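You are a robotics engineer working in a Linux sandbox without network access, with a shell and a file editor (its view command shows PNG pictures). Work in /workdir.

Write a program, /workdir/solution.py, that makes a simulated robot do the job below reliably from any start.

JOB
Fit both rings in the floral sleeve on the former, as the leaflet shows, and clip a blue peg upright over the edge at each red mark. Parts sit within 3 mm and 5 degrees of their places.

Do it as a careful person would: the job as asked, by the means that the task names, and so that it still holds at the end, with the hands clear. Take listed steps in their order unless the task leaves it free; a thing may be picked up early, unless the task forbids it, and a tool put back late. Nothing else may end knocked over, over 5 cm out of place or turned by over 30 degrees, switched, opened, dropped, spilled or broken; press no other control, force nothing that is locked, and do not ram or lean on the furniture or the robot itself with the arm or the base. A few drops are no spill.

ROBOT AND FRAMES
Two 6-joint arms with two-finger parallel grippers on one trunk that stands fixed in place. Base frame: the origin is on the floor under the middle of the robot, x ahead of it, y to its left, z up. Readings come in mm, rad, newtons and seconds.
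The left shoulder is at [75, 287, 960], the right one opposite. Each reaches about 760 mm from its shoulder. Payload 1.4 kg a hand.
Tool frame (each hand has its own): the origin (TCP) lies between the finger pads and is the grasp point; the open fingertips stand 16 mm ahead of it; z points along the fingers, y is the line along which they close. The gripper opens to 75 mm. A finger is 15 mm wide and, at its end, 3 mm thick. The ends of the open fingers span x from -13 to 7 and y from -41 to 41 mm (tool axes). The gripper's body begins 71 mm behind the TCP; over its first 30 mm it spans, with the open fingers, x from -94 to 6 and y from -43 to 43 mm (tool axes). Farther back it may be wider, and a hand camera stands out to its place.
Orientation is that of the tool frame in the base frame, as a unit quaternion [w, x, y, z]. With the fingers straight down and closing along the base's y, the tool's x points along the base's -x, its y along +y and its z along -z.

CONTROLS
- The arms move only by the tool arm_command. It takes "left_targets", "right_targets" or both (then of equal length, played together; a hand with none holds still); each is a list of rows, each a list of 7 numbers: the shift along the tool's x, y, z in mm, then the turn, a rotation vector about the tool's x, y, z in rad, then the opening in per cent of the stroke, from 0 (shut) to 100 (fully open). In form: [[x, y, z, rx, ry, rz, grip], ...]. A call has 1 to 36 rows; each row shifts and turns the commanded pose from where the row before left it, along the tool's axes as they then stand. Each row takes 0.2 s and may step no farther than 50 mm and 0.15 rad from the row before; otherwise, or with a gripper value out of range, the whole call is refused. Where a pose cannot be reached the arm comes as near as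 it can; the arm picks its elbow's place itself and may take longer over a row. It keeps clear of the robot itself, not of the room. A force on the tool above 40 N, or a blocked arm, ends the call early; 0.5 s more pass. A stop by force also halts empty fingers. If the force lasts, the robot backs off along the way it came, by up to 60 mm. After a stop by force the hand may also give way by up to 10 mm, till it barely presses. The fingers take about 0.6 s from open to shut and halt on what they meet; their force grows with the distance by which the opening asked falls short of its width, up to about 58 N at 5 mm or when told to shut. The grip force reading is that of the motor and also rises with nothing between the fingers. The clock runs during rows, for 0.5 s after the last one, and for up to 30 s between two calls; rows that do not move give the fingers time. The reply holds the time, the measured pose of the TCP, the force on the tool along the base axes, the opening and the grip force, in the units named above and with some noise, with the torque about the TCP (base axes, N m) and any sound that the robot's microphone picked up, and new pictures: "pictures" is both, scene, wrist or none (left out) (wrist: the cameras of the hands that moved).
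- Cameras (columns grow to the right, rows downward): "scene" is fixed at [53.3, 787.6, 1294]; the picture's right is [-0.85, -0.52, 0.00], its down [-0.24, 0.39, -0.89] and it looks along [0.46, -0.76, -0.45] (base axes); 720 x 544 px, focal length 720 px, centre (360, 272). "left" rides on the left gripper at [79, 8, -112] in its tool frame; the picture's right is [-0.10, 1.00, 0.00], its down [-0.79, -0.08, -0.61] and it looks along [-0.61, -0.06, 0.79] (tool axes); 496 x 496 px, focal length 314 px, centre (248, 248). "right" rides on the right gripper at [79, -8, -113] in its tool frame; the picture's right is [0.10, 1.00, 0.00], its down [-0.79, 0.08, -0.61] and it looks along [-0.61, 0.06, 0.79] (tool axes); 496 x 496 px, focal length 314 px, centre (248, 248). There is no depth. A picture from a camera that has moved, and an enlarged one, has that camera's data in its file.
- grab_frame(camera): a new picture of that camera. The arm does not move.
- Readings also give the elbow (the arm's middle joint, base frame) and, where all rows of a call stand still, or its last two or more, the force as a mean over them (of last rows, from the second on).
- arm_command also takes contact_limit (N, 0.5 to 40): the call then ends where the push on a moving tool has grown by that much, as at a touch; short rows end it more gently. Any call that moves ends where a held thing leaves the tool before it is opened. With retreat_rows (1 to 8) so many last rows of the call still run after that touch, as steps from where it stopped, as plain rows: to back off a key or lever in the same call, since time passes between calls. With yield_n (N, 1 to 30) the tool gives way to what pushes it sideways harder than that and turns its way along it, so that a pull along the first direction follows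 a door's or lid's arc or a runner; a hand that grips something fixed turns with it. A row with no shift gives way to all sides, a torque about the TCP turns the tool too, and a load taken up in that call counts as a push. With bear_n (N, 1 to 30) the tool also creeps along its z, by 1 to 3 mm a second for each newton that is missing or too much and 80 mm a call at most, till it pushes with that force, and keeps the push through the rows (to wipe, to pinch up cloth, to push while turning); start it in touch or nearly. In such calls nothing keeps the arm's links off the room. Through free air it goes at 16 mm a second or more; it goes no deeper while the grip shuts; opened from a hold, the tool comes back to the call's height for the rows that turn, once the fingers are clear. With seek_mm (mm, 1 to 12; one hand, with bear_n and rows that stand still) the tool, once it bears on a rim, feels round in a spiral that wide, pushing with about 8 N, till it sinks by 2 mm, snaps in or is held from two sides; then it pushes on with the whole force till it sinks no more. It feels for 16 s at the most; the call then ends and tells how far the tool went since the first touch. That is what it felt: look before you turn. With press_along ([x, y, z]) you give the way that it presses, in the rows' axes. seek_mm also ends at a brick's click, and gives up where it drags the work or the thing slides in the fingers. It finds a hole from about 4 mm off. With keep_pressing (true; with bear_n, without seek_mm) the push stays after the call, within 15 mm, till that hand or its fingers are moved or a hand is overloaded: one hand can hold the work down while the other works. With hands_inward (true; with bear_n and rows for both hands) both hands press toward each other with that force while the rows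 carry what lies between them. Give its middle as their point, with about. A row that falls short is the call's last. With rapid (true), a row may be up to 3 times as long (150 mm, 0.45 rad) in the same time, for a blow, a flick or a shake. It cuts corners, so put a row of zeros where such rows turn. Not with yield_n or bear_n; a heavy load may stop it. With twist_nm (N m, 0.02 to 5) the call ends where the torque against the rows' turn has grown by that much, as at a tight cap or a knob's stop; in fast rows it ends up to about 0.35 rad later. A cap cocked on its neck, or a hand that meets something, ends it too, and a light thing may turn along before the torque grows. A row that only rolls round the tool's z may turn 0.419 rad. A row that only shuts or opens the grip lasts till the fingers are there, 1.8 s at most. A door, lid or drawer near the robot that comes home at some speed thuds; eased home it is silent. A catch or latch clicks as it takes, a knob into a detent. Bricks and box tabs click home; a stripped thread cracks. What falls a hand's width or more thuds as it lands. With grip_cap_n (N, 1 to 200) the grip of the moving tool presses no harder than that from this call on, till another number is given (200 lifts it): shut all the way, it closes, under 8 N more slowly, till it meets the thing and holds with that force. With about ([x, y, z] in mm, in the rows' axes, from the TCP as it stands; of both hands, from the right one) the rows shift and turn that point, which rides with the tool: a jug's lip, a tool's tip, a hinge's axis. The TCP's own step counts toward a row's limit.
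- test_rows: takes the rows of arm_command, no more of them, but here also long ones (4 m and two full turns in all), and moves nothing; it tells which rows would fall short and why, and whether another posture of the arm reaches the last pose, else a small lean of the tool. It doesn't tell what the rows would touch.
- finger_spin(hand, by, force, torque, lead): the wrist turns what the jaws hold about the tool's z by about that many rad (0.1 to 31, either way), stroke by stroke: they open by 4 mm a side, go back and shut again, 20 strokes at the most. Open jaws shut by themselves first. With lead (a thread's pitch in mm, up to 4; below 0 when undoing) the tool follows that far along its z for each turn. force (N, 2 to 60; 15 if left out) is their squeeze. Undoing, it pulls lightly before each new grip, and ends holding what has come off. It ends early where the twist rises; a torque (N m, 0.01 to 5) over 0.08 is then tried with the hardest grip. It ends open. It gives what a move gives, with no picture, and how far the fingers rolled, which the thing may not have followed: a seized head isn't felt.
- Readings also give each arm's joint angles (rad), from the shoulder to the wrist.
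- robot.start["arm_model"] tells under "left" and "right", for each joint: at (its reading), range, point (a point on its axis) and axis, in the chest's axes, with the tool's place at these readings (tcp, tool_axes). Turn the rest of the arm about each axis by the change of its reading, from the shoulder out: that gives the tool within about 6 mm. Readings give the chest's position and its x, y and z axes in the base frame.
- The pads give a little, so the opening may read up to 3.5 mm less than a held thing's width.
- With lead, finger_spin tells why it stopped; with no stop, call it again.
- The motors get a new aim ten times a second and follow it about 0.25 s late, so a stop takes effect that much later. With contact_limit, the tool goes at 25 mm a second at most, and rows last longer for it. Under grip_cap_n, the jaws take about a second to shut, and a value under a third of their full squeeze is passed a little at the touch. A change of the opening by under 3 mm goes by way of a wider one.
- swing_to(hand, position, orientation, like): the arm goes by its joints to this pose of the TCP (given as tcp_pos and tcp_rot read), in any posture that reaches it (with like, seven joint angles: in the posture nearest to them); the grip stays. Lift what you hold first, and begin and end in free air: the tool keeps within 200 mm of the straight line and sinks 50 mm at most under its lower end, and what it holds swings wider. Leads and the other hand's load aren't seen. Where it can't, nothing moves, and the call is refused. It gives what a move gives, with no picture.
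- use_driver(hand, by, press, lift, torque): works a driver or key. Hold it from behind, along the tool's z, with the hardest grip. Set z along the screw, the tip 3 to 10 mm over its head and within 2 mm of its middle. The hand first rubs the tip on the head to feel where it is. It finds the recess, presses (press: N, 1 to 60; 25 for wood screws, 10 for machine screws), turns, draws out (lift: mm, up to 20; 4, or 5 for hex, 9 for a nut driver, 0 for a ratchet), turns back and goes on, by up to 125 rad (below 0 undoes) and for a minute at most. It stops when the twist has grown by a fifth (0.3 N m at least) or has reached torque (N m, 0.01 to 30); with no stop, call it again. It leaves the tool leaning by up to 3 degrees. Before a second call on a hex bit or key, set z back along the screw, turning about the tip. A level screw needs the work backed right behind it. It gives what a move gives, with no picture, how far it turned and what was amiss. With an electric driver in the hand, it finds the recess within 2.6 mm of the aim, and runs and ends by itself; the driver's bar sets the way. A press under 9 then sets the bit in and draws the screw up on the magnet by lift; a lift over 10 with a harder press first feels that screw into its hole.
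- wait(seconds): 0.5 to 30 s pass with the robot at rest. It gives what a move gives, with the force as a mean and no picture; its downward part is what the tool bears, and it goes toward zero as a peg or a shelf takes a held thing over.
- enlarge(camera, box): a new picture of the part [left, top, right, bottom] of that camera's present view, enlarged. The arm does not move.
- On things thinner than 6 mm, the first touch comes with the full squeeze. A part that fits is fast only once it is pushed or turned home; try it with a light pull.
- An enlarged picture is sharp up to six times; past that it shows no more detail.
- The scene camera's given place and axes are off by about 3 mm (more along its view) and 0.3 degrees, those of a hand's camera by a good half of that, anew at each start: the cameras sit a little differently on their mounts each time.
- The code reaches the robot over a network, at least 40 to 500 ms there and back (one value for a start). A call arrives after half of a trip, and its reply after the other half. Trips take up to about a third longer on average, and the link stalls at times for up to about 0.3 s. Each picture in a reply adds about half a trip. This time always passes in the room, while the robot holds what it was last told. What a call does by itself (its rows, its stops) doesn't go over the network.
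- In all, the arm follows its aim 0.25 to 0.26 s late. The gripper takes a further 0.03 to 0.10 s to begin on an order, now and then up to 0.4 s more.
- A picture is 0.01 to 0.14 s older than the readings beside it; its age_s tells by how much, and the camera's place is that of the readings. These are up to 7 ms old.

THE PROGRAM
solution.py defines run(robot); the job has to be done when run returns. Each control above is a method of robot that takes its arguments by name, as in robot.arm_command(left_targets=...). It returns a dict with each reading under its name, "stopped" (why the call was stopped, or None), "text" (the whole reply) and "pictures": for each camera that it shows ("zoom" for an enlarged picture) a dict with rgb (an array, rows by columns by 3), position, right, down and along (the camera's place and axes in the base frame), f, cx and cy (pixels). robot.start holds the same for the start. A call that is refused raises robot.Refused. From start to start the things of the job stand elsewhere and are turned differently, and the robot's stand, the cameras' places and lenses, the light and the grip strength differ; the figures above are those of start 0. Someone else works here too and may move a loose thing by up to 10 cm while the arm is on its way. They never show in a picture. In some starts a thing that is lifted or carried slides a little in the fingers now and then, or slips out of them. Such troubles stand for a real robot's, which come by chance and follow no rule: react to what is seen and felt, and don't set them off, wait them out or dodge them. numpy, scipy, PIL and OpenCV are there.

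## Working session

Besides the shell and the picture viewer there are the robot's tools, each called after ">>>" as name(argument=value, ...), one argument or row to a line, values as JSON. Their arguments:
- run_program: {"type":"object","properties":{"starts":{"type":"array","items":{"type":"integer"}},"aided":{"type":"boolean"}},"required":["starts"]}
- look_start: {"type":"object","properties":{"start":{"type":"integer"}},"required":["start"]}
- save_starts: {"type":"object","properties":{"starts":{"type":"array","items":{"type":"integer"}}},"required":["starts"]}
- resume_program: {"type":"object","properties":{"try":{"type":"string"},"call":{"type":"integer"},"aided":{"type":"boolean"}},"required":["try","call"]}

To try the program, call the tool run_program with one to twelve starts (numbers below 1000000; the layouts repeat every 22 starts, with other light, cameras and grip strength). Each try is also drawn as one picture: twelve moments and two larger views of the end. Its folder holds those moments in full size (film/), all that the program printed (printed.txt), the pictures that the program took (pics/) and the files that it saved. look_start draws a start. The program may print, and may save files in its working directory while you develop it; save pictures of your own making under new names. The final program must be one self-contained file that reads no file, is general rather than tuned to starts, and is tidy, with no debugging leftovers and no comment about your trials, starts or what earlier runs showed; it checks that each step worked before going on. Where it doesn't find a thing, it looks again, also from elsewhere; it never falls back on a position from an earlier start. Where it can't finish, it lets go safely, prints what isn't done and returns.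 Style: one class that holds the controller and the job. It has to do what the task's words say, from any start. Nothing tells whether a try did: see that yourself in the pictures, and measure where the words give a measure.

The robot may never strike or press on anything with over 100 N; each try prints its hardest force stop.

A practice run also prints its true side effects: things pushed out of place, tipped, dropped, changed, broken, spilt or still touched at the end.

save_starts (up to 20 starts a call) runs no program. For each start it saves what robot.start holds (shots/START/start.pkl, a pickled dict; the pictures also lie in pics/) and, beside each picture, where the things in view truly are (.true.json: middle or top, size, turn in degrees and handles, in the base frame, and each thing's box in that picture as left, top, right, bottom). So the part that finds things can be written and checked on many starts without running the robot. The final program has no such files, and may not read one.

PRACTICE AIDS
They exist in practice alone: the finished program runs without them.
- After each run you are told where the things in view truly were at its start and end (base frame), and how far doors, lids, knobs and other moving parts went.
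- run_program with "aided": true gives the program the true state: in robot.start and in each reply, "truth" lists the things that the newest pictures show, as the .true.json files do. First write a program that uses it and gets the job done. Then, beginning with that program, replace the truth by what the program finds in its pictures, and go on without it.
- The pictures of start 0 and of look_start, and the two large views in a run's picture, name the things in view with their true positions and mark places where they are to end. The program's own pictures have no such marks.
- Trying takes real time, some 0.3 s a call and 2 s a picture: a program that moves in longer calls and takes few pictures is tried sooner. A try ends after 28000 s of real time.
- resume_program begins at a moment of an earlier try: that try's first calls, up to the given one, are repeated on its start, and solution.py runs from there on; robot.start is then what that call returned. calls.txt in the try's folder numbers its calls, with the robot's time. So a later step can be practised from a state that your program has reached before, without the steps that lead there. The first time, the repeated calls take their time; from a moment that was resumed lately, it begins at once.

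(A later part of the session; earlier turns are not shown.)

```bash
cd /workdir && cat runs/018_start4/log.txt | cut -c1-190 | head -230
```

```text
[0 t0] ##### survey
[2 t2] mount left [  79.62    8.45 -112.14] [  78.99    6.91 -112.08] 0.78
[4 t4] mount right [  78.75   -6.53 -110.72] [  80.3    -7.34 -111.69] 0.82
[4 t4]   L1r sc0.66 [-633.4   61.1 -748.1][ 1.1 -0.4  3. ] board:684/0.89 former:353/0.93 plain:102/0.80 spoked:315/0.97
[6 t9]   L2l sc0.73 [17.8  1.6 -5.2][ 0.2  1.4 -2.6] board:607/0.86 former:695/0.96 spoked:370/0.99
[8 t12]   L3l sc0.79 [ 4.  -6.2  1.9][-0.5 -0.7 -0.1] board:288/0.93 former:631/0.97 plain:118/1.00 spoked:208/0.99 sleeve:339/0.99
[8 t12] === saved survey
[8 t12] ##### fit_plain_ring
[10 t16]   L4r sc0.67 [  4.6 -11.5  -2.3][-0.6 -1.1 -0.3] board:353/0.78 former:722/0.96 plain:257/0.84 spoked:15/1.00 sleeve:261/0.81
[12 t19]   L5l sc0.80 [ 2.3 -1.1  0.7][ 0.1 -0.2  0.2] board:357/0.97 former:498/0.99 plain:288/1.00 sleeve:265/0.99
[12 t19] plan plain 46.0 -64.69 6 46.0
[14 t24]   L6l sc0.77 [-1.   0.  -0.3][0.  0.3 0.1] board:156/0.98 former:277/0.94 plain:171/0.92 sleeve:151/0.99
[16 t26]   L7l sc0.73 [-0.3 -1.2 -0. ][-0.1 -0.1 -0.3] board:156/0.96 former:230/0.92 plain:190/0.83 sleeve:92/0.92
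[17 t28]    settled 1 [-1.1  0.4 -2.4] [-0.1  0.2 -0.2]
[20 t32]    settled 2 [-0.8  0.1 -0.4] [-0.2  0.1  0. ]
[21 t33] grip 1.7 57.9
[24 t38]   L8l sc0.73 [-0.1  0.2 -1.8][0.4 0.3 0.4] board:311/0.87 former:311/0.92 spoked:375/0.98
[24 t38]   L8l sc0.67 [ 0.7 -2.3  0.3][ 0.2 -0.8 -1.8] load:162/0.89
[25 t38]   L9r sc0.70 [-0.   0.   0.3][0.  0.1 0.1] board:222/0.94 former:674/0.95 sleeve:170/0.73
[25 t38]   L9r sc0.76 [-0.2  1.2  0.6][0.1 0.1 0.8] load:189/0.98
[27 t43]   L10l sc0.72 [ 0.7  2.3 -1.7][0.2 0.2 0.1] board:295/0.90 former:269/0.94 spoked:252/0.91
[27 t43]   L10l sc0.74 [-0.1  0.1 -0.3][-0.1 -0.1  0. ] load:125/0.95
[28 t43]   L11r sc0.71 [-0.2 -0.1 -0.2][ 0.1 -0.   0.1] board:102/0.92 former:545/0.92 sleeve:3/1.00
[28 t43]   L11r sc0.80 [ 0.  -1.  -0.4][ 0.2 -0.1 -0.2] load:153/0.99
[28 t43] lower [ 2.77 -4.8  -8.28] [-0.44 -0.5  -0.39]
[31 t49]    settled 3 [-0.8  0.2 -5. ] [ 0.3  0.4 -0.1]
[32 t49]   L12r sc0.70 [-0.  -0.2 -0.3][ 0.  0. -0.] board:102/0.92 former:527/0.91
[32 t49]   L12r sc0.76 [-0.2 -0.3 -0.2][-0.1  0.3 -0. ] load:155/0.97
[32 t49] lower [-0.58  0.34 -4.81] [ 0.4   0.11 -0.05]
[35 t54]    settled 3 [0.8 0.6 0.7] [ 0.1 -0.3  0.4]
[36 t54]   L13r sc0.68 [ 0.2  0.  -0.2][ 0. -0.  0.] board:101/0.94 former:523/0.85 sleeve:4/1.00
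[36 t54]   L13r sc0.75 [ 1.  -0.2  0.9][-0.  -0.2 -0.1] load:153/0.97
[36 t54] lower [-0.29  0.73 -0.12] [ 0.06 -0.09  0.47]
[39 t59]   L14r sc0.71 [ 0.1 -0.  -0.4][ 0.1 -0.  -0. ] board:104/0.98 former:689/0.90 sleeve:54/0.80 plain:216/0.98
[39 t59] placed plain [-0.23 -0.63  0.94] 0.05 216 0.98
[39 t59] === saved fit_plain_ring
[39 t59] ##### fit_sleeve
[41 t63]   L15l sc0.78 [-0.1 -0.3 -0.3][ 0.1 -0.  -0.1] board:289/0.95 former:700/0.98 spoked:208/1.00 sleeve:322/0.98 plain:216/0.98
[41 t63] plan sleeve 50.0 -64.69 6 50.0
[43 t67]   L16l sc0.77 [-0.2 -0.9  0.5][ 0.1 -0.1 -0. ] board:75/0.88 former:580/0.96 spoked:108/0.98 sleeve:104/0.98 plain:112/0.94
[45 t70]   L17l sc0.74 [-0.8 -0.1  0. ][-0.  -0.  -0.1] board:110/0.93 former:607/0.88 spoked:118/0.98 sleeve:126/0.95 plain:164/0.98
[46 t72]    settled 1 [-1.7  0.3 -2.4] [-0.2 -0.3 -0.3]
[50 t76]    settled 3 [-1.5  0.7 -1.9] [-0.2  0.3 -0.4]
[51 t78] grip 0.9 58.2
[54 t82]   L18l sc0.73 [-0.2  1.1 -0.5][ 0.1  0.1 -0. ] board:98/0.74 spoked:109/0.98
[54 t82]   L18l sc0.76 [ 2.  -0.2  1.7][ 0.3 -1.4 -0.4] load:116/0.95
[55 t82]   L19r sc0.65 [ 0.2  0.1 -0.1][0. 0. 0.] board:301/0.84 former:721/0.78 plain:219/0.98
[55 t82]   L19r sc0.72 [-0.2  0.8 -0.2][0.3 0.2 0.6] load:188/0.91
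[57 t87]   L20l sc0.72 [-0.2 -0.6  1.1][-0.2 -0.1  0. ] board:228/0.85 former:46/0.93 spoked:236/0.98
[57 t87]   L20l sc0.73 [-0.  -0.1  0. ][-0.3 -0.2 -0.1] load:115/0.96
[58 t87]   L21r sc0.48 [ 0.2 -0.  -0.2][0. 0. 0.] board:110/0.84 former:653/0.60 plain:217/0.55
[58 t87]   L21r sc0.72 [-0.3 -1.4  0.9][-0.   0.1 -0.4] load:247/0.93
[58 t87] lower [ 2.65 -0.65 -6.64] [-0.06 -0.56 -0.38]
[61 t93]    settled 3 [ 2.8 -1.3  2.4] [-0.2 -0.7 -0.6]
[62 t93]   L22r sc0.47 [ 0.  0. -0.][ 0. -0.  0.] board:110/0.79 former:646/0.64 plain:219/0.42
[62 t93]   L22r sc0.72 [-0.5 -0.3  0.5][-0.3  0.6  0.1] load:247/0.93
[62 t93] lower [ 3.32 -1.09  1.88] [ 0.12 -1.27 -0.66]
[65 t98]    settled 3 [ 1.9 -0.3  3.4] [-0.3 -0.4  0.9]
[66 t98]   L23r sc0.44 [-0.2 -0.1 -0. ][ 0. -0.  0.] board:110/0.82 former:656/0.62 plain:219/0.32
[66 t98]   L23r sc0.76 [-0.5 -0.6  0.3][-0.  -0.1 -0.1] load:249/0.95
[66 t98] lower [2.48 0.11 3.18] [-0.24 -0.39  0.9 ]
[68 t101]    settled 2 [ 0.3 -0.3  1. ] [ 0.  -0.   0.2]
[69 t101]   L24r sc0.45 [-0.1 -0.1 -0. ][ 0. -0.  0.] board:109/0.82 former:644/0.63 plain:220/0.37
[69 t101]   L24r sc0.72 [ 0.1 -0.5 -0.2][-0.1 -0.  -0.1] load:248/0.94
[69 t101] lower [0.23 0.14 1.18] [0.13 0.03 0.22]
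[71 t104]   L25r sc0.43 [-0.1 -0.2  0. ][ 0.1 -0.   0. ] board:99/0.78 former:621/0.61 plain:215/0.32
[71 t104]   L25r sc0.74 [0.1 0.  1.8][ 0.1 -0.1 -0. ] load:249/0.94
[74 t109]   L26r sc0.73 [-0.   0.1 -0.1][ 0.  -0.   0.1] board:81/0.96 former:328/0.91 plain:24/0.79 sleeve:265/0.94
[74 t109] placed sleeve [ 0.1  -1.61  1.71] 0.54 265 0.94
[74 t109] === saved fit_sleeve
[74 t109] ##### fit_spoked_ring
[76 t112]   L27l sc0.74 [1.4 0.1 1. ][ 0.  -0.1 -0. ] board:392/0.90 former:380/0.95 spoked:381/0.99 sleeve:323/0.95
[78 t116]   L28r sc0.73 [-2.1 -0.9 -1.2][-0.  -0.1  0.1] board:334/0.95 former:334/0.91 spoked:375/0.99 sleeve:228/0.98
[78 t116] hold 41.0 4.03
[80 t121]   L29r sc0.70 [ 2.1  0.4 -1.8][ 0.1  0.1 -0.1] board:201/0.83 former:57/0.88 spoked:301/0.95 sleeve:64/0.92
[82 t123]   L30r sc0.68 [ 0.2 -1.   0.5][-0.   0.  -0.1] board:224/0.79 former:56/0.91 spoked:363/0.90 sleeve:52/0.98
[84 t127]    settled 2 [-0.9 -0.7  0.2] [ 0.2  0.2 -0.1]
[86 t129]    settled 1 [-0.5  1.  -0.9] [-0.4  0.9 -0.3]
[87 t131] grip 38.7 57.8
[90 t136]   L31r sc0.61 [-0.3 -0.3 -1.6][-0.7 -0.   0.4] board:22/0.95 former:259/0.76 sleeve:178/0.85
[90 t136]   L31r sc0.57 [ 0.1 -0.1  0.4][-0.1 -0.2 -0.7] load:304/0.76
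[91 t136]   L32l sc0.71 [-0.1  0.  -0.3][0.  0.  0.2] board:74/0.96 former:281/0.89 sleeve:234/0.91
[91 t136]   L32l sc0.72 [ 0.9  1.1 -0.8][0.  0.4 0.7] load:268/0.91
[91 t136] lower [ 1.99 -2.64 -0.47] [ 1.   -1.33 -0.78]
[94 t142]    settled 3 [0.5 1.8 2.1] [-0.2 -0.3 -0. ]
[95 t142]   L33l sc0.71 [-0.   0.2  0.2][-0.  -0.1  0.1] board:74/0.96 former:285/0.90 sleeve:234/0.87
[95 t142]   L33l sc0.74 [ 1.5 -1.8  0. ][-0.  -0.2 -0.2] load:260/0.93
[95 t142] lower [-0.94  3.83  2.07] [-0.13 -0.02  0.21]
[98 t148]    settled 3 [-1.2 -2.5 -3.4] [-0.4  0.9 -0.2]
[99 t148]   L34l sc0.71 [ 0.2  0.3 -0. ][ 0.  -0.   0.1] board:74/0.93 former:279/0.86 sleeve:227/0.91
[99 t148]   L34l sc0.70 [ 1.1 -1.9  1.5][-0.  -0.3 -0.2] load:254/0.89
[99 t148] lower [-2.32 -0.53 -4.87] [-0.35  1.15  0.02]
[102 t152]    settled 3 [ 2.6 -1.   1.6] [ 0.2 -0.1 -0.1]
[103 t152]   L35l sc0.71 [ 0.1  0.4 -0.1][-0.  -0.   0.1] board:74/0.97 former:281/0.90 sleeve:221/0.86
[103 t152]   L35l sc0.74 [-0.2  0.3 -0.3][-0.   0.1  0. ] load:259/0.92
[103 t152] lower [ 2.62 -1.32  1.85] [ 0.26 -0.17 -0.1 ]
[106 t157]    settled 3 [-2.  -0.2 -2.5] [-0.2  1.   0.2]
[107 t157]   L36l sc0.71 [-0.   0.3  0. ][-0.  0.  0.] board:74/0.95 former:282/0.86 sleeve:223/0.91
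[107 t157]   L36l sc0.70 [0.  0.5 0.1][-0.  -0.1 -0. ] load:260/0.89
[107 t157] lower [-1.96 -0.67 -2.52] [-0.23  1.05  0.18]
[108 t159]    settled 1 [-0.3  0.3  0.8] [-0.   0.6  0.2]
[110 t161]   L37l sc0.71 [ 0.1  0.2 -0. ][-0.1  0.   0. ] board:74/0.97 former:276/0.93 sleeve:214/0.82
[110 t161]   L37l sc0.78 [-0.3  0.1  0.4][-0.1  0.3  0.1] load:252/0.95
[113 t165]   L38l sc0.71 [-0.2  0.4  0. ][-0.   0.   0.1] board:74/1.00 former:288/0.86 sleeve:229/0.90 spoked:320/0.88
[113 t165] placed spoked [ 0.42 -0.14  0.63] 0.57 320 0.88
[113 t165] placed sleeve [0.36 1.01 0.82] 0.55 229 0.9
[113 t165] === saved fit_spoked_ring
[113 t165] plan 170.0 120.0 right
[113 t165] ##### turn_former right -1 2.97
[114 t170] turn right -1 -120.02 170.0 44.0
[116 t173]   L39r sc0.60 [ 1.  -0.8  1.3][-0.2 -0.2  0.1] board:170/0.66 former:215/0.85 sleeve:215/0.79 spoked:292/0.85
[117 t175]    settled 1 [-2.2  1.3  2.8] [0.5 0.7 0.1]
[120 t179]    settled 2 [1.4 2.1 1.9] [ 0.3  0.2 -0.5]
[121 t181] grip 17.7
[125 t188]   L40l sc0.71 [1.4 0.9 0.9][-0.4 -0.2  0.1] board:133/1.00 former:252/0.91 sleeve:252/0.86 spoked:264/0.86
[125 t188]   L41l sc0.72 [1.2 0.8 0.8][-0.4 -0.2  0.1] board:133/1.00 former:250/0.92 sleeve:252/0.87 spoked:264/0.87
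[125 t188] turned former [-1.12  0.75 -0.  ] -71.35 -71.65
[125 t188] placed spoked [-0.43  0.39  0.75] 0.06 264 0.87
[125 t188] placed sleeve [-0.23  0.21  0.53] 0.41 252 0.87
[125 t188] === saved turn_former
[125 t188] ##### clip_peg right 4
[125 t188] fetch right 8 52.0 -80.0
[127 t196]   L42r sc0.62 [-1.8 -1.7 -0.2][-0.4 -0.3 -0.2] board:57/0.86
[130 t201]    settled 2 [ 1.5 -0.1  0.1] [-0.  -0.3 -0.1]
[131 t202] grip 6.0 58.4
[134 t211]   L43r sc0.70 [-0.3 -0.1 -0. ][ 0.1  0.1 -0. ] board:31/1.00 former:83/0.82 sleeve:78/0.79 spoked:175/0.95
[134 t211]   L43r sc0.48 [ 2.4  0.9 -1.2][ 2.8 -2.9 -0.4] load:74/0.61
[135 t211]   L44l sc0.70 [ 0.1  0.1 -0.3][-0.1  0.   0.1] board:85/1.00 former:246/0.89 sleeve:251/0.85 spoked:363/0.84
[135 t211]   L44l sc0.67 [-0.3 -0.3  0.9][-1.3  3.2  2.3] load:50/0.90
[139 t219]    settled 3 [-2.1  3.2 -2.1] [ 0.9  0.7 -0.9]
[140 t219]   L45r sc0.70 [ 0.3 -0.1  0.6][ 0.  -0.2 -0. ] board:31/1.00 former:89/0.84 sleeve:80/0.79 spoked:187/0.94
[140 t219]   L45r sc0.45 [0.3 0.  0. ][ 0.1  0.  -0.1] load:75/0.57
[141 t219]   L46l sc0.70 [ 0.2  0.1 -0.3][-0.   0.1  0. ] board:71/0.99 former:228/0.87 sleeve:217/0.87 spoked:300/0.83
[141 t219]   L46l sc0.76 [-0.3 -0.2  0.1][-0.1  0.1 -0.2] load:47/0.94
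[141 t219] peg error [ 1.21 -2.88  2.82] [-0.99 -0.72  0.58]
[143 t223]    settled 2 [-0.4 -0.2  1.7] [ 0.1  0.2 -0.3]
[144 t223]   L47r sc0.69 [ 0.4 -0.2  0.2][-0.  -0.1 -0. ] board:31/1.00 former:120/0.87 sleeve:88/0.73 spoked:201/0.95
[144 t223]   L47r sc0.46 [0.1 0.1 0.1][ 0. -0. -0.] load:75/0.57
[145 t223]   L48l sc0.71 [ 0.1  0.2 -0.1][-0.   0.1  0. ] board:68/1.00 former:224/0.90 sleeve:210/0.87 spoked:279/0.82
[145 t223]   L48l sc0.74 [-0.2 -0.2  0.1][-0.1  0.2  0.2] load:46/0.93
[145 t223] peg error [-0.12  0.03 -1.27] [-0.07 -0.14  0.41]
[147 t228]   L49l sc0.69 [0.1 0.2 0. ][-0.  0.  0.] board:42/1.00 former:196/0.88 sleeve:197/0.85 spoked:212/0.79
[147 t228]   L49l sc0.75 [-0.   0.2 -0.7][-0.1  0.1  0.1] load:44/0.93
[147 t228] peg seat [-0.84  1.08  1.63] [ 0.17 -0.08  0.54]
[149 t231]    settled 2 [ 2.1 -2.   4.9] [-0.5  0.4 -0.5]
[150 t231]   L50l sc0.69 [0.2 0.1 0. ][-0.  0.  0.] board:34/1.00 former:176/0.91 sleeve:193/0.85 spoked:180/0.79
[150 t231]   L50l sc0.79 [ 0.2  0.3 -0.1][-0.  -0.   0.1] load:42/0.95
[150 t231] peg seat [-1.85  1.69 -5.  ] [ 0.45 -0.39  0.56]
[152 t234]    settled 2 [-1.2  0.6 -1.3] [ 0.8 -0.4  0.4]
[155 t237]   L51r sc0.65 [ 0.2 -0.1  0.6][ 0.  -0.1  0. ] board:29/1.00 former:90/0.81 sleeve:83/0.76 spoked:185/0.92 8:100/0.71
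[156 t237]   L52l sc0.68 [ 0.1  0.4 -0.1][0. 0. 0.] board:71/0.99 former:221/0.91 sleeve:205/0.85 spoked:255/0.86 8:53/0.43
[156 t237] peg placed 4 [-0.42 -1.87  0.19] [-4.89 -0.8   0.22] 0.43
[156 t237] placed spoked [-0.1  -0.01  0.4 ] 0.27 255 0.86
[156 t237] placed sleeve [-0.25  0.22  0.72] 0.4 205 0.85
[158 t242]   L53r sc0.62 [ 0.  -1.3 -0.2][-0.2 -0.1 -0. ] board:32/1.00 former:147/0.76 sleeve:94/0.81 spoked:215/0.91 8:99/0.72
[160 t245]    settled 1 [ 0.3 -0.3 -0.5] [ 0.5 -0.2 -0.1]
[161 t246] grip 6.1 57.9
[162 t246]   L54l sc0.68 [0.2 0.3 0.1][0. 0. 0.] board:32/1.00 former:187/0.90 sleeve:190/0.83 spoked:196/0.78
[162 t246]   L54l sc0.77 [-1.1 -1.6 -0.6][-3.7  3.3  1.3] load:47/0.98
[162 t246] peg seat [-2.48 -0.87 -1.12] [-1.73  1.5   1.53]
[164 t250]    settled 2 [-0.1  0.3  0.7] [ 2.  -0.8  1. ]
[165 t250]   L55l sc0.67 [0.2 0.2 0.1][0. 0. 0.] board:30/1.00 former:169/0.88 sleeve:187/0.83 spoked:184/0.73
[165 t250]   L55l sc0.78 [ 0.1 -1.  -0.5][-0.6 -0.4 -0. ] load:46/0.96
[165 t250] peg seat [-0.78 -0.07 -1.29] [-2.16  1.53 -1.07]
[167 t254]    settled 2 [ 2.9 -2.2  4.2] [-0.  -0.1  0. ]
[170 t257]   L56r sc0.64 [-0.5  0.7 -0.4][0.1 0.  0.1] board:25/1.00 former:108/0.70 sleeve:71/0.87 spoked:199/0.94 8:93/0.70
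[171 t257]   L57l sc0.68 [0.3 0.1 0.1][-0.  0.  0.] board:69/1.00 former:243/0.90 sleeve:206/0.88 spoked:275/0.85 8:56/0.38
[171 t257] peg placed 4 [-0.27  0.85 -3.72] [-2.92 -0.56 -1.04] 0.38
[171 t257] placed spoked [-0.06  0.01  0.45] 0.41 275 0.85
[171 t257] placed sleeve [-0.25  0.19  0.41] 0.46 206 0.88
[173 t261]   L58r sc0.65 [-0.2  0.1 -0.5][-0.2  0.  -0. ] board:26/1.00 former:93/0.74 sleeve:80/0.82 spoked:191/0.92 8:99/0.73
[177 t267]    settled 3 [-1.1 -0.1 -1.3] [ 0.8  0.4 -0.3]
[178 t269] grip 6.2 58.4
[179 t269]   L59l sc0.68 [0.2 0.  0.2][-0.  0.  0.] board:31/1.00 former:172/0.92 sleeve:188/0.85 spoked:179/0.78
[179 t269]   L59l sc0.76 [-0.6 -2.  -0.1][-3.9  2.3  1.3] load:46/0.93
[179 t269] peg seat [-1.48  1.99 -3.95] [-0.24  2.39  1.59]
[181 t272]    settled 2 [ 1.9  0.6 -1.2] [ 0.9  0.5 -0.2]
[182 t272]   L60l sc0.68 [ 0.3 -0.2  0.1][-0.   0.   0.1] board:41/1.00 former:210/0.87 sleeve:196/0.87 spoked:228/0.78
[182 t272]   L60l sc0.79 [ 0.5 -0.7 -0.1][-0.4 -0.3  0. ] load:47/0.96
[182 t272] peg seat [-2.91 -0.58  0.97] [-1.04  0.04  0.42]
[184 t276]    settled 2 [ 1.4 -0.1 -0.3] [ 0.5  0.  -0.2]
[187 t279]   L61r sc0.64 [-0.3  0.6  0.4][ 0. -0.  0.] board:24/1.00 former:80/0.82 sleeve:73/0.85 spoked:177/0.94 8:99/0.65
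[188 t279]   L62l sc0.69 [ 0.3  0.  -0.1][-0.1  0.   0. ] board:68/1.00 former:236/0.90 sleeve:205/0.90 spoked:276/0.85 8:52/0.40
[188 t279] peg placed 4 [-0.79 -1.34  1.48] [-3.91 -0.88 -0.71] 0.4
[188 t279] placed spoked [-0.06 -0.    0.37] 0.38 276 0.85
[188 t279] placed sleeve [-0.43  0.28  0.23] 0.61 205 0.9
[188 t279] === saved clip_peg
[188 t279] ##### turn_former left -1 2.09
[189 t286] turn left -1 -191.3 120.0 52.0
[191 t291]   L63l sc0.67 [-0.5  0.5 -2.6][ 0.3  0.1 -0.1] board:69/0.94 former:161/0.84 sleeve:175/0.87 spoked:291/0.83
[191 t291]    settled 0 [-1.   1.4  0.9] [0.4 0.3 0.1]
[194 t296]    settled 2 [-0.9  1.1  2.9] [ 0.1  0.3 -0.1]
[195 t297] grip 17.7
[199 t304]   L64r sc0.59 [-1.4 -0.5 -2.2][ 0.  -0.2 -0.1] board:62/0.97 former:319/0.87 sleeve:297/0.75 spoked:436/0.71
[199 t304]   L65r sc0.57 [-1.6 -0.4 -2.3][ 0.  -0.3 -0.1] board:62/0.97 former:317/0.79 sleeve:298/0.74 spoked:436/0.72
[199 t304]   L66r sc0.51 [-1.6 -0.4 -2.4][ 0.  -0.3 -0.1] board:62/0.97 former:284/0.71 sleeve:296/0.78 spoked:366/0.56
[199 t304]   L67r sc0.53 [-2.3 -0.5 -1.9][-0.  -0.3 -0.1] board:62/0.98 former:252/0.69 sleeve:296/0.76 spoked:364/0.62
[199 t304]   L68r sc0.55 [-2.3 -0.9 -1.8][-0.  -0.3 -0.1] board:62/0.98 former:259/0.73 sleeve:299/0.77 spoked:359/0.66
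[199 t304]   L69r sc0.56 [-2.1 -1.1 -1.8][ 0.  -0.3 -0.1] board:62/0.97 former:252/0.72 sleeve:299/0.78 spoked:351/0.67
[199 t304]   L70r sc0.64 [-1.7 -1.3 -1.7][ 0.  -0.2 -0.1] board:62/0.98 former:319/0.84 sleeve:297/0.86 spoked:434/0.79
[199 t304] turned former [ 0.99  0.78 -0.  ] -120.65 -120.45
[199 t304] placed spoked [-0.02  0.16  0.83] 0.03 434 0.79
[199 t304] placed sleeve [-0.44 -0.66  0.1 ] 0.15 297 0.86
[199 t304] === saved turn_former
[199 t304] ##### clip_peg right 5
[200 t312] fetch right 7 58.0 -80.0
[202 t320]   L71r sc0.70 [0.1 0.7 0.2][0.1 0.  0. ] board:74/0.86
[206 t325]    settled 3 [ 4.   2.4 -0.5] [ 0.1 -0.5  0.2]
[207 t326] grip 6.3 57.9
[210 t335]   L72r sc0.62 [-0.2 -0.7 -0. ][-0.2 -0.2 -0. ] board:9/1.00 former:31/0.61 sleeve:69/0.90 spoked:217/0.79
[210 t335]   L72r sc0.39 [ 1.8  0.9 -0.3][ 2.5 -1.8  0.1] load:64/0.52
[211 t335]   L73l sc0.66 [-0.1 -0.7 -0.1][ 0. -0. -0.] board:70/1.00 former:297/0.82 sleeve:200/0.92 spoked:383/0.78
[211 t335]   L73l sc0.78 [ 1.4  1.2 -1. ][ 1.2 -1.1  0. ] load:49/0.98
[215 t342]    settled 3 [ 0.8 -3.4 11.1] [-1.5 -0.3 -0.5]
[216 t342]   L74r sc0.62 [-0.4  1.  -0.9][-0.  -0.   0.1] board:19/1.00 former:78/0.83 sleeve:84/0.94 spoked:257/0.77
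[216 t342]   L74r sc0.43 [ 0.5 -0.5 -0.4][ 0.3  0.2 -0.1] load:67/0.57
[217 t342]   L75l sc0.67 [ 0.1 -0.   0.2][ 0. -0.  0.] board:49/0.98 former:255/0.81 sleeve:176/0.93 spoked:281/0.79
[217 t342]   L75l sc0.79 [ 0.3 -0.1  0.5][ 0.  -0.2  0. ] load:45/0.96
[217 t342] peg error [ -0.43   2.44 -11.7 ] [1.45 0.   0.56]
[220 t348]    settled 3 [ 0.8  0.2 -0.4] [-0.   0.1 -0.4]
[221 t348]   L76r sc0.62 [ 0.7 -0.6  0.3][-0.  -0.1 -0.1] board:11/1.00 former:38/0.63 sleeve:71/0.93 spoked:224/0.78
[221 t348]   L76r sc0.43 [ 0.1 -0.1  0.1][0. 0. 0.] load:63/0.54
[222 t348]   L77l sc0.67 [0.1 0.1 0.1][ 0. -0.  0.] board:66/1.00 former:288/0.85 sleeve:195/0.92 spoked:372/0.78
[222 t348]   L77l sc0.80 [-0.1 -0.2  0.1][-0.1  0.1 -0. ] load:47/0.94
[222 t348] peg error [-1.8  -0.54  0.68] [ 0.14 -0.03  0.3 ]
[224 t353]    settled 2 [0.3 0.3 0.4] [-0.3  0.3 -0.8]
[225 t353]   L78r sc0.60 [ 0.2  0.6 -0. ][-0.  -0.   0.1] board:12/1.00 former:40/0.68 sleeve:71/0.90 spoked:232/0.75
[225 t353]   L78r sc0.39 [0.  0.1 0.2][0.1 0.  0.1] load:66/0.56
[226 t353]   L79l sc0.68 [0.1 0.2 0.2][ 0. -0.  0.] board:66/0.98 former:288/0.90 sleeve:194/0.93 spoked:367/0.75
[226 t353]   L79l sc0.79 [-0.1 -0.  -0.1][-0.1  0.2 -0. ] load:48/0.96
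```

View /workdir/runs/018_start4/film.png

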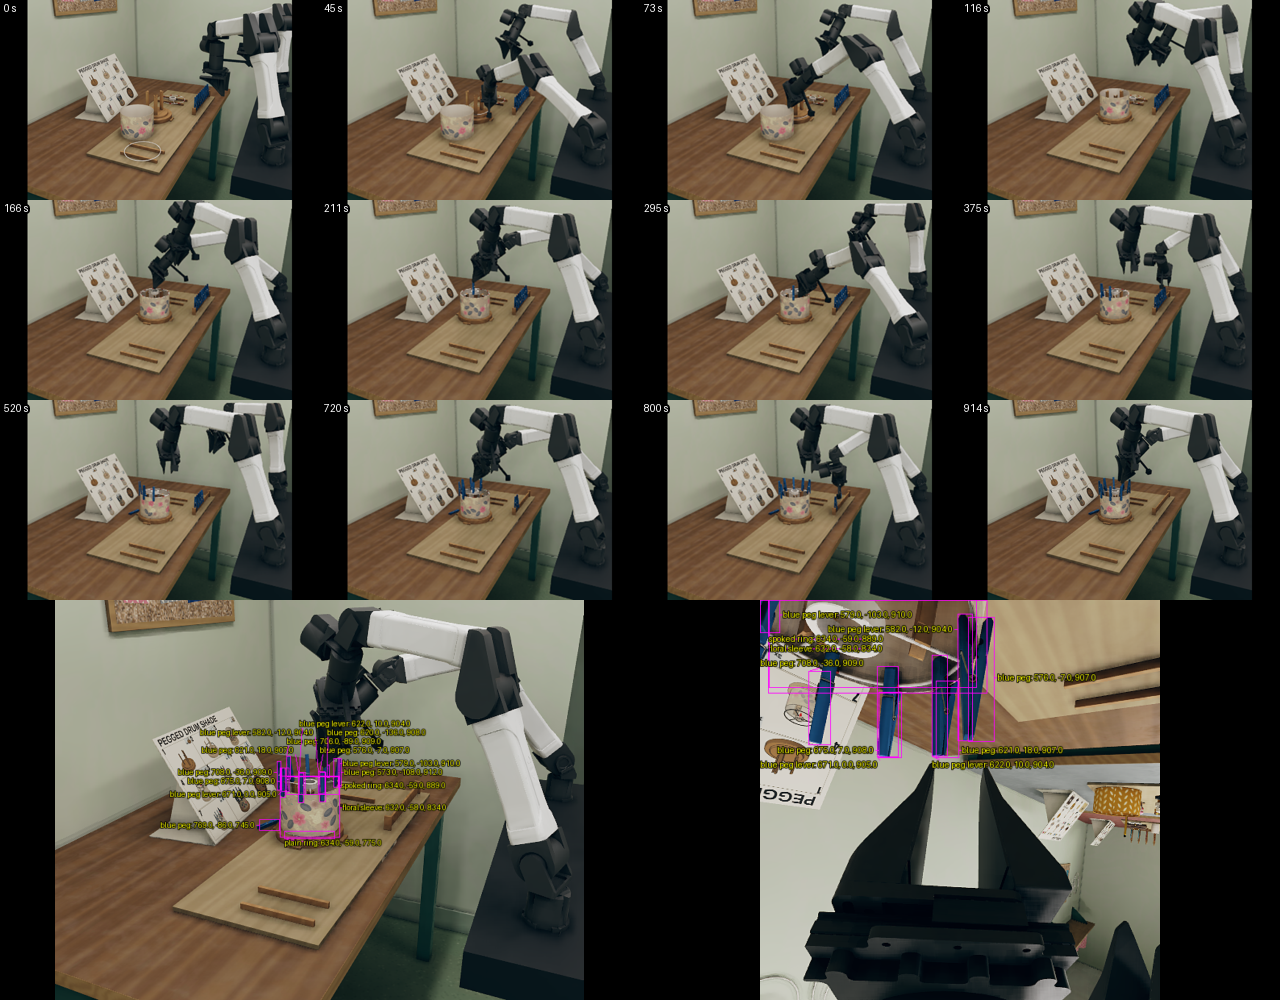

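View /workdir/runs/018_start0/film.png

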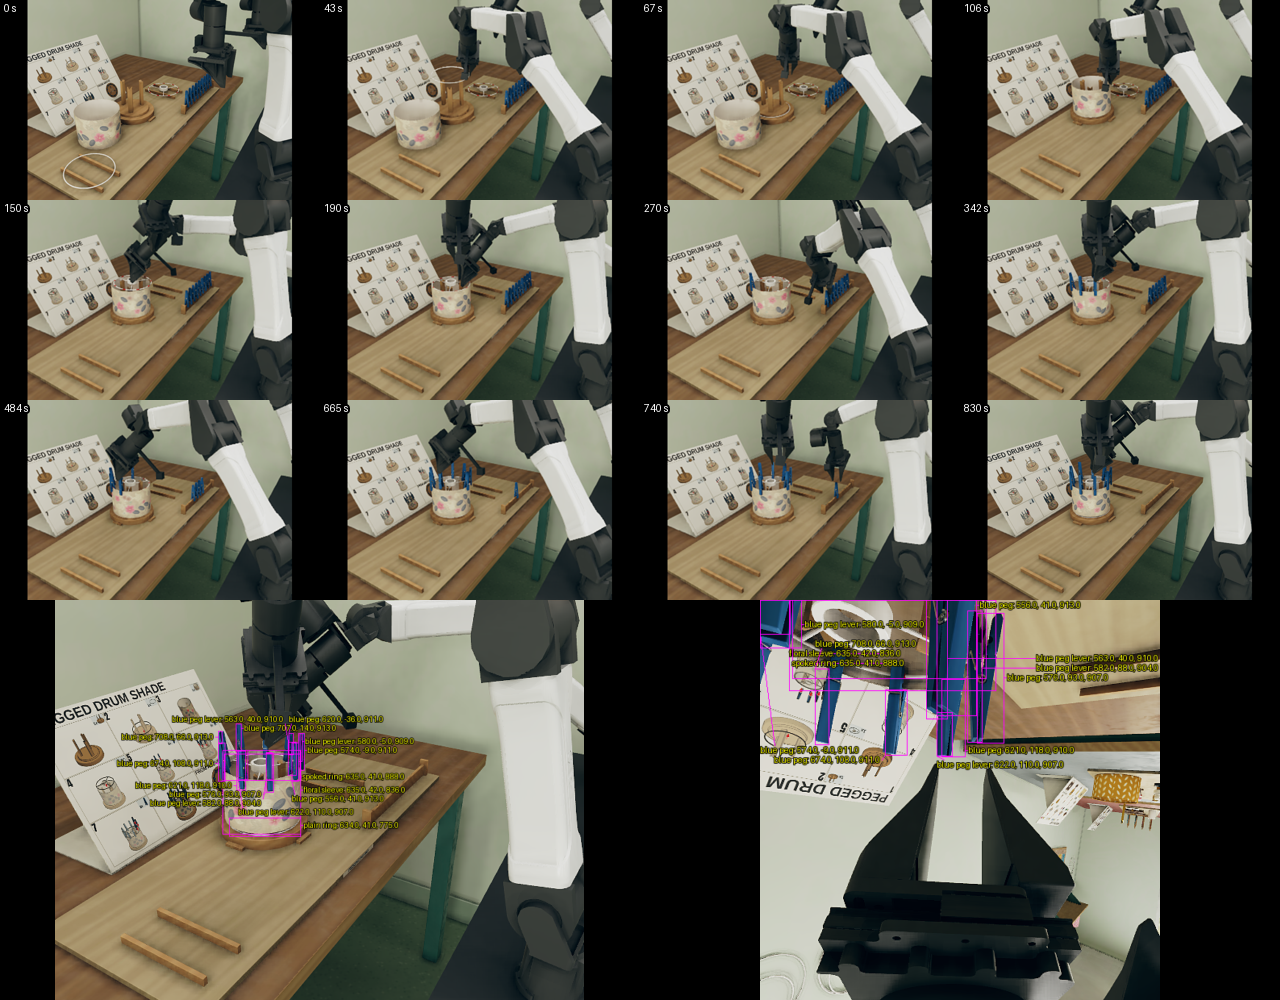

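```bash
cd /workdir && grep -v "  L[0-9]\|saved" runs/018_start4/log.txt | sed -n '95,330p' | cut -c1-110 | grep -v "settled"
```

```text
[199 t304] ##### clip_peg right 5
[200 t312] fetch right 7 58.0 -80.0
[207 t326] grip 6.3 57.9
[217 t342] peg error [ -0.43   2.44 -11.7 ] [1.45 0.   0.56]
[222 t348] peg error [-1.8  -0.54  0.68] [ 0.14 -0.03  0.3 ]
[226 t353] peg error [ 0.06 -0.43 -0.19] [ 0.42 -0.34  0.92]
[228 t357] peg seat [-1.41  2.58 -3.91] [1.18 0.01 1.12]
[231 t361] peg seat [ 1.23  1.87 -2.24] [0.   0.53 0.55]
[236 t366] peg placed 5 [-0.83 -0.35 -0.25] [-0.48 -0.52 -2.13] 0.91
[236 t366] placed spoked [ 0.13 -0.4   0.11] 0.19 335 0.81
[236 t366] placed sleeve [-0.73  0.35  0.17] 0.79 183 0.92
[236 t366] ##### clip_peg right 6
[236 t366] fetch right 6 44.0 -85.0
[243 t382] grip 6.3 58.0
[252 t396] peg error [ 1.3   1.01 -2.34] [ 0.04 -0.19  0.03]
[257 t402] peg error [0.19 1.9  0.27] [ 0.08 -0.03  0.22]
[262 t408] peg error [-1.2  -1.26  3.78] [-0.71  0.11 -0.37]
[267 t414] peg error [-0.25  0.97 -3.36] [0.18 0.13 0.34]
[269 t418] peg seat [-0.02  2.1   0.81] [0.34 0.1  0.47]
[272 t422] peg seat [0.63 0.71 0.21] [-0.18 -0.15 -0.01]
[276 t426] peg placed 6 [-0.51 -0.36  3.22] [-0.93 -1.96 -1.74] 0.86
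[276 t426] placed spoked [-0.1  -1.01  1.43] 2.25 434 0.62
[276 t426] placed sleeve [-0.89  0.79  0.8 ] 0.86 202 0.79
[280 t434] grip 6.3 58.2
[281 t434] peg seat [-0.1   0.23  3.3 ] [-0.85 -1.73 -2.14]
[284 t438] peg seat [ 0.23  1.25 -1.32] [-0.5  -0.18 -0.61]
[290 t444] peg placed 6 [0.14 1.   0.04] [-0.9  -0.91 -0.88] 0.91
[290 t444] placed spoked [ 0.02 -0.25  1.39] 2.63 425 0.65
[290 t444] placed sleeve [-0.9   1.37  0.95] 1.75 204 0.8
[290 t444] ##### turn_former right 0 2.97
[290 t444] turn right 0 -120.7 170.0 44.0
[298 t458] grip 17.8
[302 t465] turned former [-1.67  1.89 -0.  ] 169.72 169.65
[302 t465] placed spoked [-0.26 -0.26  1.44] 2.36 390 0.74
[302 t465] placed sleeve [1.08 1.13 0.86] 1.73 232 0.88
[302 t465] ##### clip_peg right 7
[302 t465] fetch right 5 52.0 -80.0
[309 t484] grip 6.5 58.0
[319 t499] peg error [ 0.51 -0.01  1.86] [-0.54  0.48  0.32]
[321 t504] peg seat [-0.82  0.35  4.86] [-0.97  0.67  0.51]
[324 t507] peg seat [-0.29  1.34 -2.65] [-0.85  0.26  0.2 ]
[329 t513] peg placed 7 [ 0.12  0.27 -0.81] [-1.53  0.13  1.88] 0.86
[329 t513] placed spoked [ 0.02 -0.37  0.95] 2.14 329 0.76
[329 t513] placed sleeve [1.03 0.77 2.02] 1.46 166 0.95
[329 t513] ##### turn_former left 0 2.09
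[330 t520] turn left 0 169.74 120.0 52.0
[336 t531] grip 17.9
[340 t537] turned former [ 0.16  1.22 -0.  ] 118.54 118.26
[340 t537] placed spoked [-0.06  0.1   1.35] 1.96 513 0.63
[340 t537] placed sleeve [ 0.79 -1.07  2.26] 1.16 257 0.85
[340 t537] ##### clip_peg right 8
[341 t545] fetch right 4 58.0 -85.0
[348 t560] grip 5.8 58.0
[358 t575] peg error [-0.39  1.6   1.07] [ 0.5   0.28 -0.79]
[363 t581] peg error [-0.1   0.17  0.77] [-0.05  0.39 -0.52]
[365 t585] peg seat [ 0.53 -1.33  1.82] [-0.42  0.23 -0.66]
[368 t589] peg seat [-0.63  1.02 -3.89] [ 0.06  0.37 -0.67]
[374 t595] peg placed 8 [-2.06 -0.31  0.88] [ 0.01 -3.51  0.32] 0.94
[374 t595] placed spoked [-0.09 -0.32  0.9 ] 1.83 390 0.84
[374 t595] placed sleeve [ 0.58 -0.29  2.62] 0.92 191 0.94
[378 t603] grip 6.6 58.1
[379 t603] peg seat [-1.21 -0.52 -0.36] [ 1.35 -2.99  0.86]
[382 t607] peg seat [ 0.51  1.89 -3.89] [-0.46  1.54 -0.87]
[388 t613] peg placed 8 [-0.47 -1.44  0.54] [-1.28  0.56 -0.37] 0.95
[388 t613] placed spoked [-0.13 -0.15  1.02] 1.67 377 0.82
[388 t613] placed sleeve [ 0.51 -0.37  2.64] 0.86 188 0.93
[388 t613] ##### clip_peg right 0
[388 t613] fetch right 3 44.0 -85.0
[393 t626] grip 5.9 58.4
[403 t641] peg error [ 1.44  2.51 -6.86] [ 0.97 -0.58  0.84]
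[408 t647] peg error [-1.78 -2.06  4.56] [-0.8  -0.09 -0.07]
[413 t653] peg error [ 1.02  2.85 -4.95] [ 0.72 -0.68  0.81]
[418 t659] peg error [-0.02  1.35 -2.21] [ 0.17 -0.66  0.47]
[420 t663] peg seat [-1.37  0.35  7.21] [-0.44 -0.46  0.2 ]
[423 t667] peg seat [-0.8   0.04  1.83] [-0.44 -0.31  0.17]
[429 t673] peg placed 0 [-0.41 -1.35  0.07] [-0.59 -0.14 -0.48] 0.84
[429 t673] placed spoked [-0.33 -0.01  1.28] 2.06 480 0.8
[429 t673] placed sleeve [ 0.16 -0.19  3.06] 0.42 192 0.95
[429 t673] ##### turn_former right 1 2.97
[429 t673] turn right 1 238.46 170.0 44.0
[436 t686] grip 18.0
[440 t694] turned former [-1.12  1.39 -0.  ] 49.8 49.27
[440 t694] placed spoked [-0.55  0.97  1.59] 1.67 438 0.73
[440 t694] placed sleeve [-1.33 -0.03  3.07] 0.23 225 0.96
[440 t694] ##### clip_peg right 1
[440 t694] fetch right 2 52.0 -80.0
[447 t712] grip 7.6 58.0
[454 t724] peg error [-0.63  0.97 -0.64] [ 0.14 -0.5  -0.02]
[456 t728] peg seat [-1.01  0.24 -1.92] [-0.09 -0.01  0.18]
[459 t732] peg seat [-0.25  0.18 -0.78] [-0.44  0.49  0.02]
[463 t736] peg placed 1 [-0.01  0.21 -1.16] [-0.76  0.69  1.82] 0.79
[463 t736] placed spoked [-0.57  0.89  1.37] 1.4 365 0.72
[463 t736] placed sleeve [-1.6   0.19  2.89] 0.14 158 0.95
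[463 t736] ##### turn_former left 1 2.09
[464 t744] turn left 1 169.86 120.0 52.0
[471 t755] grip 17.8
[475 t762] turned former [-0.07  0.75 -0.  ] -1.22 -1.46
[475 t762] placed spoked [0.31 0.83 1.07] 1.82 581 0.61
[475 t762] placed sleeve [-1.6   0.32  2.9 ] 0.33 220 0.9
[475 t762] ##### clip_peg right 2
[476 t770] slide 1 -167.0 -235.0 -85.0 30.0
[481 t784] grip 5.9 58.3
[485 t789] fetch right 1 58.0 -80.0
[492 t799] grip 6.2 58.0
[502 t814] peg error [ 1.91 -1.19 -0.35] [-0.45 -0.64 -0.79]
[507 t820] peg error [ 0.73 -0.98  1.93] [-0.47 -0.04 -0.35]
[509 t825] peg seat [ 0.2  -0.53 -2.43] [-0.44  0.31 -0.18]
[511 t827] peg seat [-0.1   0.38 -1.2 ] [-0.46 -0.04 -0.37]
[517 t833] peg placed 2 [-0.45  1.1  -0.96] [-0.5   0.53 -0.67] 0.82
[517 t833] placed spoked [-0.29 -0.07  1.01] 1.61 406 0.64
[517 t833] placed sleeve [-2.19  1.49  3.99] 0.96 161 0.89
[517 t833] ##### clip_peg right 3
[517 t833] slide 0 -136.0 -175.0 -85.0 20.0
[521 t846] grip 7.2 57.8
[524 t850] fetch right 0 44.0 -80.0
[529 t857] grip 5.8 57.8
[539 t872] peg error [-2.43  0.81 -0.58] [-0.11 -0.3  -0.34]
[542 t876] peg error [-0.54  0.77  0.69] [-0.36 -0.83  0.39]
[544 t881] peg seat [-0.45  2.71  0.51] [-0.59 -0.79  0.39]
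[547 t884] peg seat [ 0.43  1.33 -2.77] [-0.07  1.07 -0.62]
[553 t891] peg placed 3 [ 0.32 -0.17  2.22] [-1.07  0.44  0.14] 0.91
[553 t891] placed spoked [-0.46  0.21  1.35] 1.65 538 0.65
[553 t891] placed sleeve [-2.64  1.79  4.61] 1.25 170 0.92
[559 t902] grip 5.7 58.5
[560 t902] peg seat [-0.33 -0.14  1.89] [-0.26  1.61 -1.15]
[563 t905] peg seat [-0.91  1.43 -2.41] [-1.12  0.34 -0.11]
[569 t912] peg placed 3 [ 0.33 -0.44  0.79] [-1.61  1.05 -0.55] 0.93
[569 t912] placed spoked [-0.67  0.5   1.52] 1.55 545 0.64
[569 t912] placed sleeve [-3.1   2.06  4.95] 1.47 171 0.89
```

```bash
cd /workdir && grep  "####\|placed sleeve\|peg placed" runs/018_start0/log.txt | cut -c1-110; ls runs/018_start0 | grep -v "^L" | head -40; ls runs/018_start0/film
```

```text
[0 t0] ##### survey
[12 t21] ##### fit_plain_ring
[45 t67] ##### fit_sleeve
[88 t122] placed sleeve [ 0.46 -1.61  0.88] 0.6 259 1.0
[88 t122] ##### fit_spoked_ring
[127 t175] placed sleeve [-0.4   0.76  0.08] 0.81 218 0.82
[127 t175] ##### turn_former right -1 3.32
[139 t196] placed sleeve [-0.28  0.48  0.17] 0.67 245 0.94
[139 t196] ##### clip_peg right 4
[163 t235] peg placed 4 [-0.01 -0.33  0.77] [-0.48 -0.59 -0.46] 0.93
[163 t235] placed sleeve [0.06 0.3  0.44] 0.59 231 0.92
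[163 t235] ##### turn_former left -1 2.09
[173 t258] placed sleeve [-0.31 -0.75  0.3 ] 0.26 297 0.85
[173 t258] ##### clip_peg left 5
[196 t292] peg placed 5 [ 0.06  0.4  -0.73] [-0.2  -0.12 -2.71] 0.86
[196 t292] placed sleeve [-0.3  -1.14  0.06] 0.13 196 0.85
[196 t292] ##### clip_peg right 6
[227 t343] peg placed 6 [0.06 0.39 0.18] [-0.68 -0.54 -0.44] 0.81
[227 t343] placed sleeve [-0.52  0.22  0.71] 0.44 209 0.91
[227 t343] ##### turn_former right 0 3.32
[240 t364] placed sleeve [-0.9   0.29  0.83] 0.42 256 0.94
[240 t364] ##### clip_peg right 7
[266 t404] peg placed 7 [-0.17 -2.83  2.38] [-0.93 -0.1  -1.63] 0.9
[266 t404] placed sleeve [-0.48 -0.21  0.85] 0.25 216 0.94
[282 t422] peg placed 7 [ 0.16  0.35 -1.19] [ 0.    1.05 -0.26] 0.87
[282 t422] placed sleeve [-0.48 -0.48  1.01] 0.25 207 0.92
[282 t422] ##### turn_former left 0 2.09
[294 t448] placed sleeve [-1.34 -0.86  0.88] 0.27 271 0.8
[294 t448] ##### clip_peg left 8
[316 t485] peg placed 8 [-0.18  1.4   0.89] [-1.17 -0.16 -2.73] 0.8
[316 t485] placed sleeve [-0.3   0.05  0.34] 0.39 169 0.82
[316 t485] ##### clip_peg right 0
[344 t532] peg placed 0 [0.26 0.22 0.91] [-0.03  0.56 -0.4 ] 0.81
[344 t532] placed sleeve [-1.88 -0.09  2.01] 0.72 201 0.93
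[344 t532] ##### turn_former right 1 3.32
[355 t550] placed sleeve [-1.92  0.91  2.06] 0.86 247 0.9
[355 t550] ##### clip_peg right 1
[389 t605] peg placed 1 [ 1.31 -0.07 -0.7 ] [ 0.68  1.54 -1.26] 0.95
[389 t605] placed sleeve [-1.62 -0.15  2.61] 0.83 209 0.88
[389 t605] ##### turn_former left 1 2.09
[403 t632] placed sleeve [-0.73  1.5   2.74] 0.75 223 0.87
[403 t632] ##### clip_peg left 2
[441 t688] peg placed 2 [ 0.38 -0.76  2.02] [-2.64  0.4  -2.32] 0.79
[441 t688] placed sleeve [-0.6   1.94  2.95] 0.34 127 0.91
[457 t707] peg placed 2 [ 1.58  1.1  -3.89] [-0.57  1.08 -2.48] 0.73
[457 t707] placed sleeve [-0.47  2.51  3.28] 0.51 126 0.9
[472 t725] peg placed 2 [0.52 0.92 2.16] [-0.17  0.71 -2.38] 0.78
[472 t725] placed sleeve [-1.52  3.06  3.82] 0.61 132 0.86
[472 t725] ##### clip_peg right 3
[513 t791] peg placed 3 [ 0.3  -1.96  4.08] [-0.19  0.1  -1.7 ] 0.81
[513 t791] placed sleeve [-2.28  3.85  4.94] 1.81 183 0.87
[527 t808] peg placed 3 [ 0.51 -0.73  2.55] [-0.07  0.54 -1.34] 0.77
[527 t808] placed sleeve [-2.37  3.97  5.14] 1.92 184 0.86
[544 t828] peg placed 3 [ 0.49 -1.08  3.13] [-1.18  0.5  -0.83] 0.74
[544 t828] placed sleeve [-1.19  4.21  5.44] 2.21 181 0.72
calls.txt
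film
film.png
log.txt
pics
printed.txt
sends.txt
solution.py
state_127_fit_spoked_ring.pkl
state_12_survey.pkl
state_139_turn_former.pkl
state_163_clip_peg.pkl
state_173_turn_former.pkl
state_196_clip_peg.pkl
state_227_clip_peg.pkl
state_240_turn_former.pkl
state_282_clip_peg.pkl
state_294_turn_former.pkl
state_316_clip_peg.pkl
state_344_clip_peg.pkl
state_355_turn_former.pkl
state_389_clip_peg.pkl
state_403_turn_former.pkl
state_45_fit_plain_ring.pkl
state_472_clip_peg.pkl
state_544_clip_peg.pkl
state_88_fit_sleeve.pkl
00_0s.png
01_43s.png
02_67s.png
03_106s.png
04_150s.png
05_190s.png
06_270s.png
07_342s.png
08_484s.png
09_665s.png
10_740s.png
11_830s.png
```

```bash
cd /workdir && cat montf.py; cd runs/018_start4 && python3 ../../montf.py /tmp/m.png 4 0.8 L048_l.jpg L049_l.jpg L050_l.jpg L052_l.jpg L057_l.jpg L062_l.jpg L051_r.jpg L061_r.jpg; ls pics | head -8; grep -n "t42[0-9]\|t43\|t44\|t45\|t46" log.txt | grep " L" | cut -c1-150
```

```text
import sys
from PIL import Image
# usage: montf.py out cols scale files...   (each picture turned by 180 degrees)
out,cols,sc=sys.argv[1],int(sys.argv[2]),float(sys.argv[3]); fs=sys.argv[4:]
ims=[Image.open(f).convert('RGB').rotate(180) for f in fs]
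ims=[i.resize((int(i.width*sc),int(i.height*sc)),Image.LANCZOS) for i in ims]
w=max(i.width for i in ims);h=max(i.height for i in ims)
m=Image.new('RGB',(w*cols,h*((len(ims)+cols-1)//cols)))
for k,i in enumerate(ims): m.paste(i,((k%cols)*w,(k//cols)*h))
m.save(out)
000_left.json
000_left.png
000_right.json
000_right.png
000_scene.json
000_scene.png
002_left.json
002_left.png
21:[27 t43]   L10l sc0.72 [ 0.7  2.3 -1.7][0.2 0.2 0.1] board:295/0.90 former:269/0.94 spoked:252/0.91
22:[27 t43]   L10l sc0.74 [-0.1  0.1 -0.3][-0.1 -0.1  0. ] load:125/0.95
23:[28 t43]   L11r sc0.71 [-0.2 -0.1 -0.2][ 0.1 -0.   0.1] board:102/0.92 former:545/0.92 sleeve:3/1.00
24:[28 t43]   L11r sc0.80 [ 0.  -1.  -0.4][ 0.2 -0.1 -0.2] load:153/0.99
283:[272 t422]   L96l sc0.69 [-0.   0.2  0.1][ 0. -0.  0.] board:92/1.00 former:215/0.82 sleeve:199/0.88 spoked:401/0.83
284:[272 t422]   L96l sc0.79 [ 0.1 -0.1  0.1][-0. -0.  0.] load:45/0.93
286:[275 t426]   L97r sc0.57 [-0.2 -0.4  0.1][ 0.2 -0.1 -0.1] board:173/0.90 former:116/0.79 sleeve:78/0.79 spoked:314/0.68 6:99/0.86
287:[276 t426]   L98l sc0.58 [ 0.3  0.1 -0.4][-0. -0.  0.] board:113/0.97 former:256/0.86 sleeve:202/0.79 spoked:434/0.62 6:59/0.86
291:[278 t430]   L99r sc0.58 [ 1.  -1.6 -0.8][-0.1  0.1 -0.2] board:163/0.91 former:124/0.74 sleeve:90/0.81 spoked:326/0.70 6:91/0.73
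294:[281 t434]   L100l sc0.58 [-0.1  0.1 -0.2][-0. -0. -0.] board:95/0.99 former:233/0.89 sleeve:198/0.82 spoked:417/0.58
295:[281 t434]   L100l sc0.75 [-0.1 -0.6  0.1][-0.4 -0.2 -0.4] load:47/0.89
298:[284 t438]   L101l sc0.58 [-0.1  0.1  0. ][-0.  -0.1 -0. ] board:91/0.99 former:217/0.83 sleeve:197/0.84 spoked:396/0.58
299:[284 t438]   L101l sc0.77 [-0.7  0.7 -0.7][ 0.2  0.3 -0.2] load:45/0.93
302:[289 t444]   L102r sc0.61 [0.3 0.3 0.7][-0.1 -0.  -0.1] board:166/0.91 former:114/0.83 sleeve:81/0.78 spoked:323/0.70 6:90/0.80
303:[290 t444]   L103l sc0.62 [0.1 0.2 0.2][ 0. -0.  0.] board:118/1.00 former:231/0.88 sleeve:204/0.80 spoked:425/0.65 6:56/0.91
310:[292 t449]   L104r sc0.57 [ 0.1  0.1 -0.6][-0.  0.  0.] board:152/0.68 former:221/0.72 sleeve:200/0.79 spoked:402/0.76
314:[302 t465]   L105l sc0.67 [0.1 0.6 0.4][0.  0.1 0.1] board:154/0.97 former:254/0.93 sleeve:231/0.87 spoked:389/0.75
315:[302 t465]   L106l sc0.65 [0.9 0.4 0.6][0.  0.1 0.2] board:152/0.84 former:252/0.92 sleeve:231/0.89 spoked:386/0.74
316:[302 t465]   L107l sc0.48 [-0.   0.5  0.7][0.1 0.1 0. ] board:153/0.99 former:235/0.62 sleeve:247/0.79 spoked:437/0.40
317:[302 t465]   L108l sc0.46 [0.9 0.3 0.6][0.1 0.1 0.2] board:152/0.84 former:218/0.56 sleeve:232/0.75 spoked:391/0.41
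318:[302 t465]   L109l sc0.47 [-0.5  0.3  0.4][ 0.1 -0.  -0. ] board:157/0.97 former:207/0.57 sleeve:236/0.76 spoked:395/0.41
319:[302 t465]   L110l sc0.40 [-0.4  0.6  0.9][0.1 0.  0. ] board:157/0.99 former:309/0.44 sleeve:244/0.82 spoked:463/0.27
320:[302 t465]   L111l sc0.42 [0.  0.6 0.7][0.  0.1 0.1] board:155/0.98 former:211/0.53 sleeve:234/0.78 spoked:422/0.29
321:[302 t465]   L112l sc0.68 [0.  0.4 0.2][0.  0.1 0. ] board:155/0.98 former:254/0.93 sleeve:232/0.88 spoked:390/0.74
```

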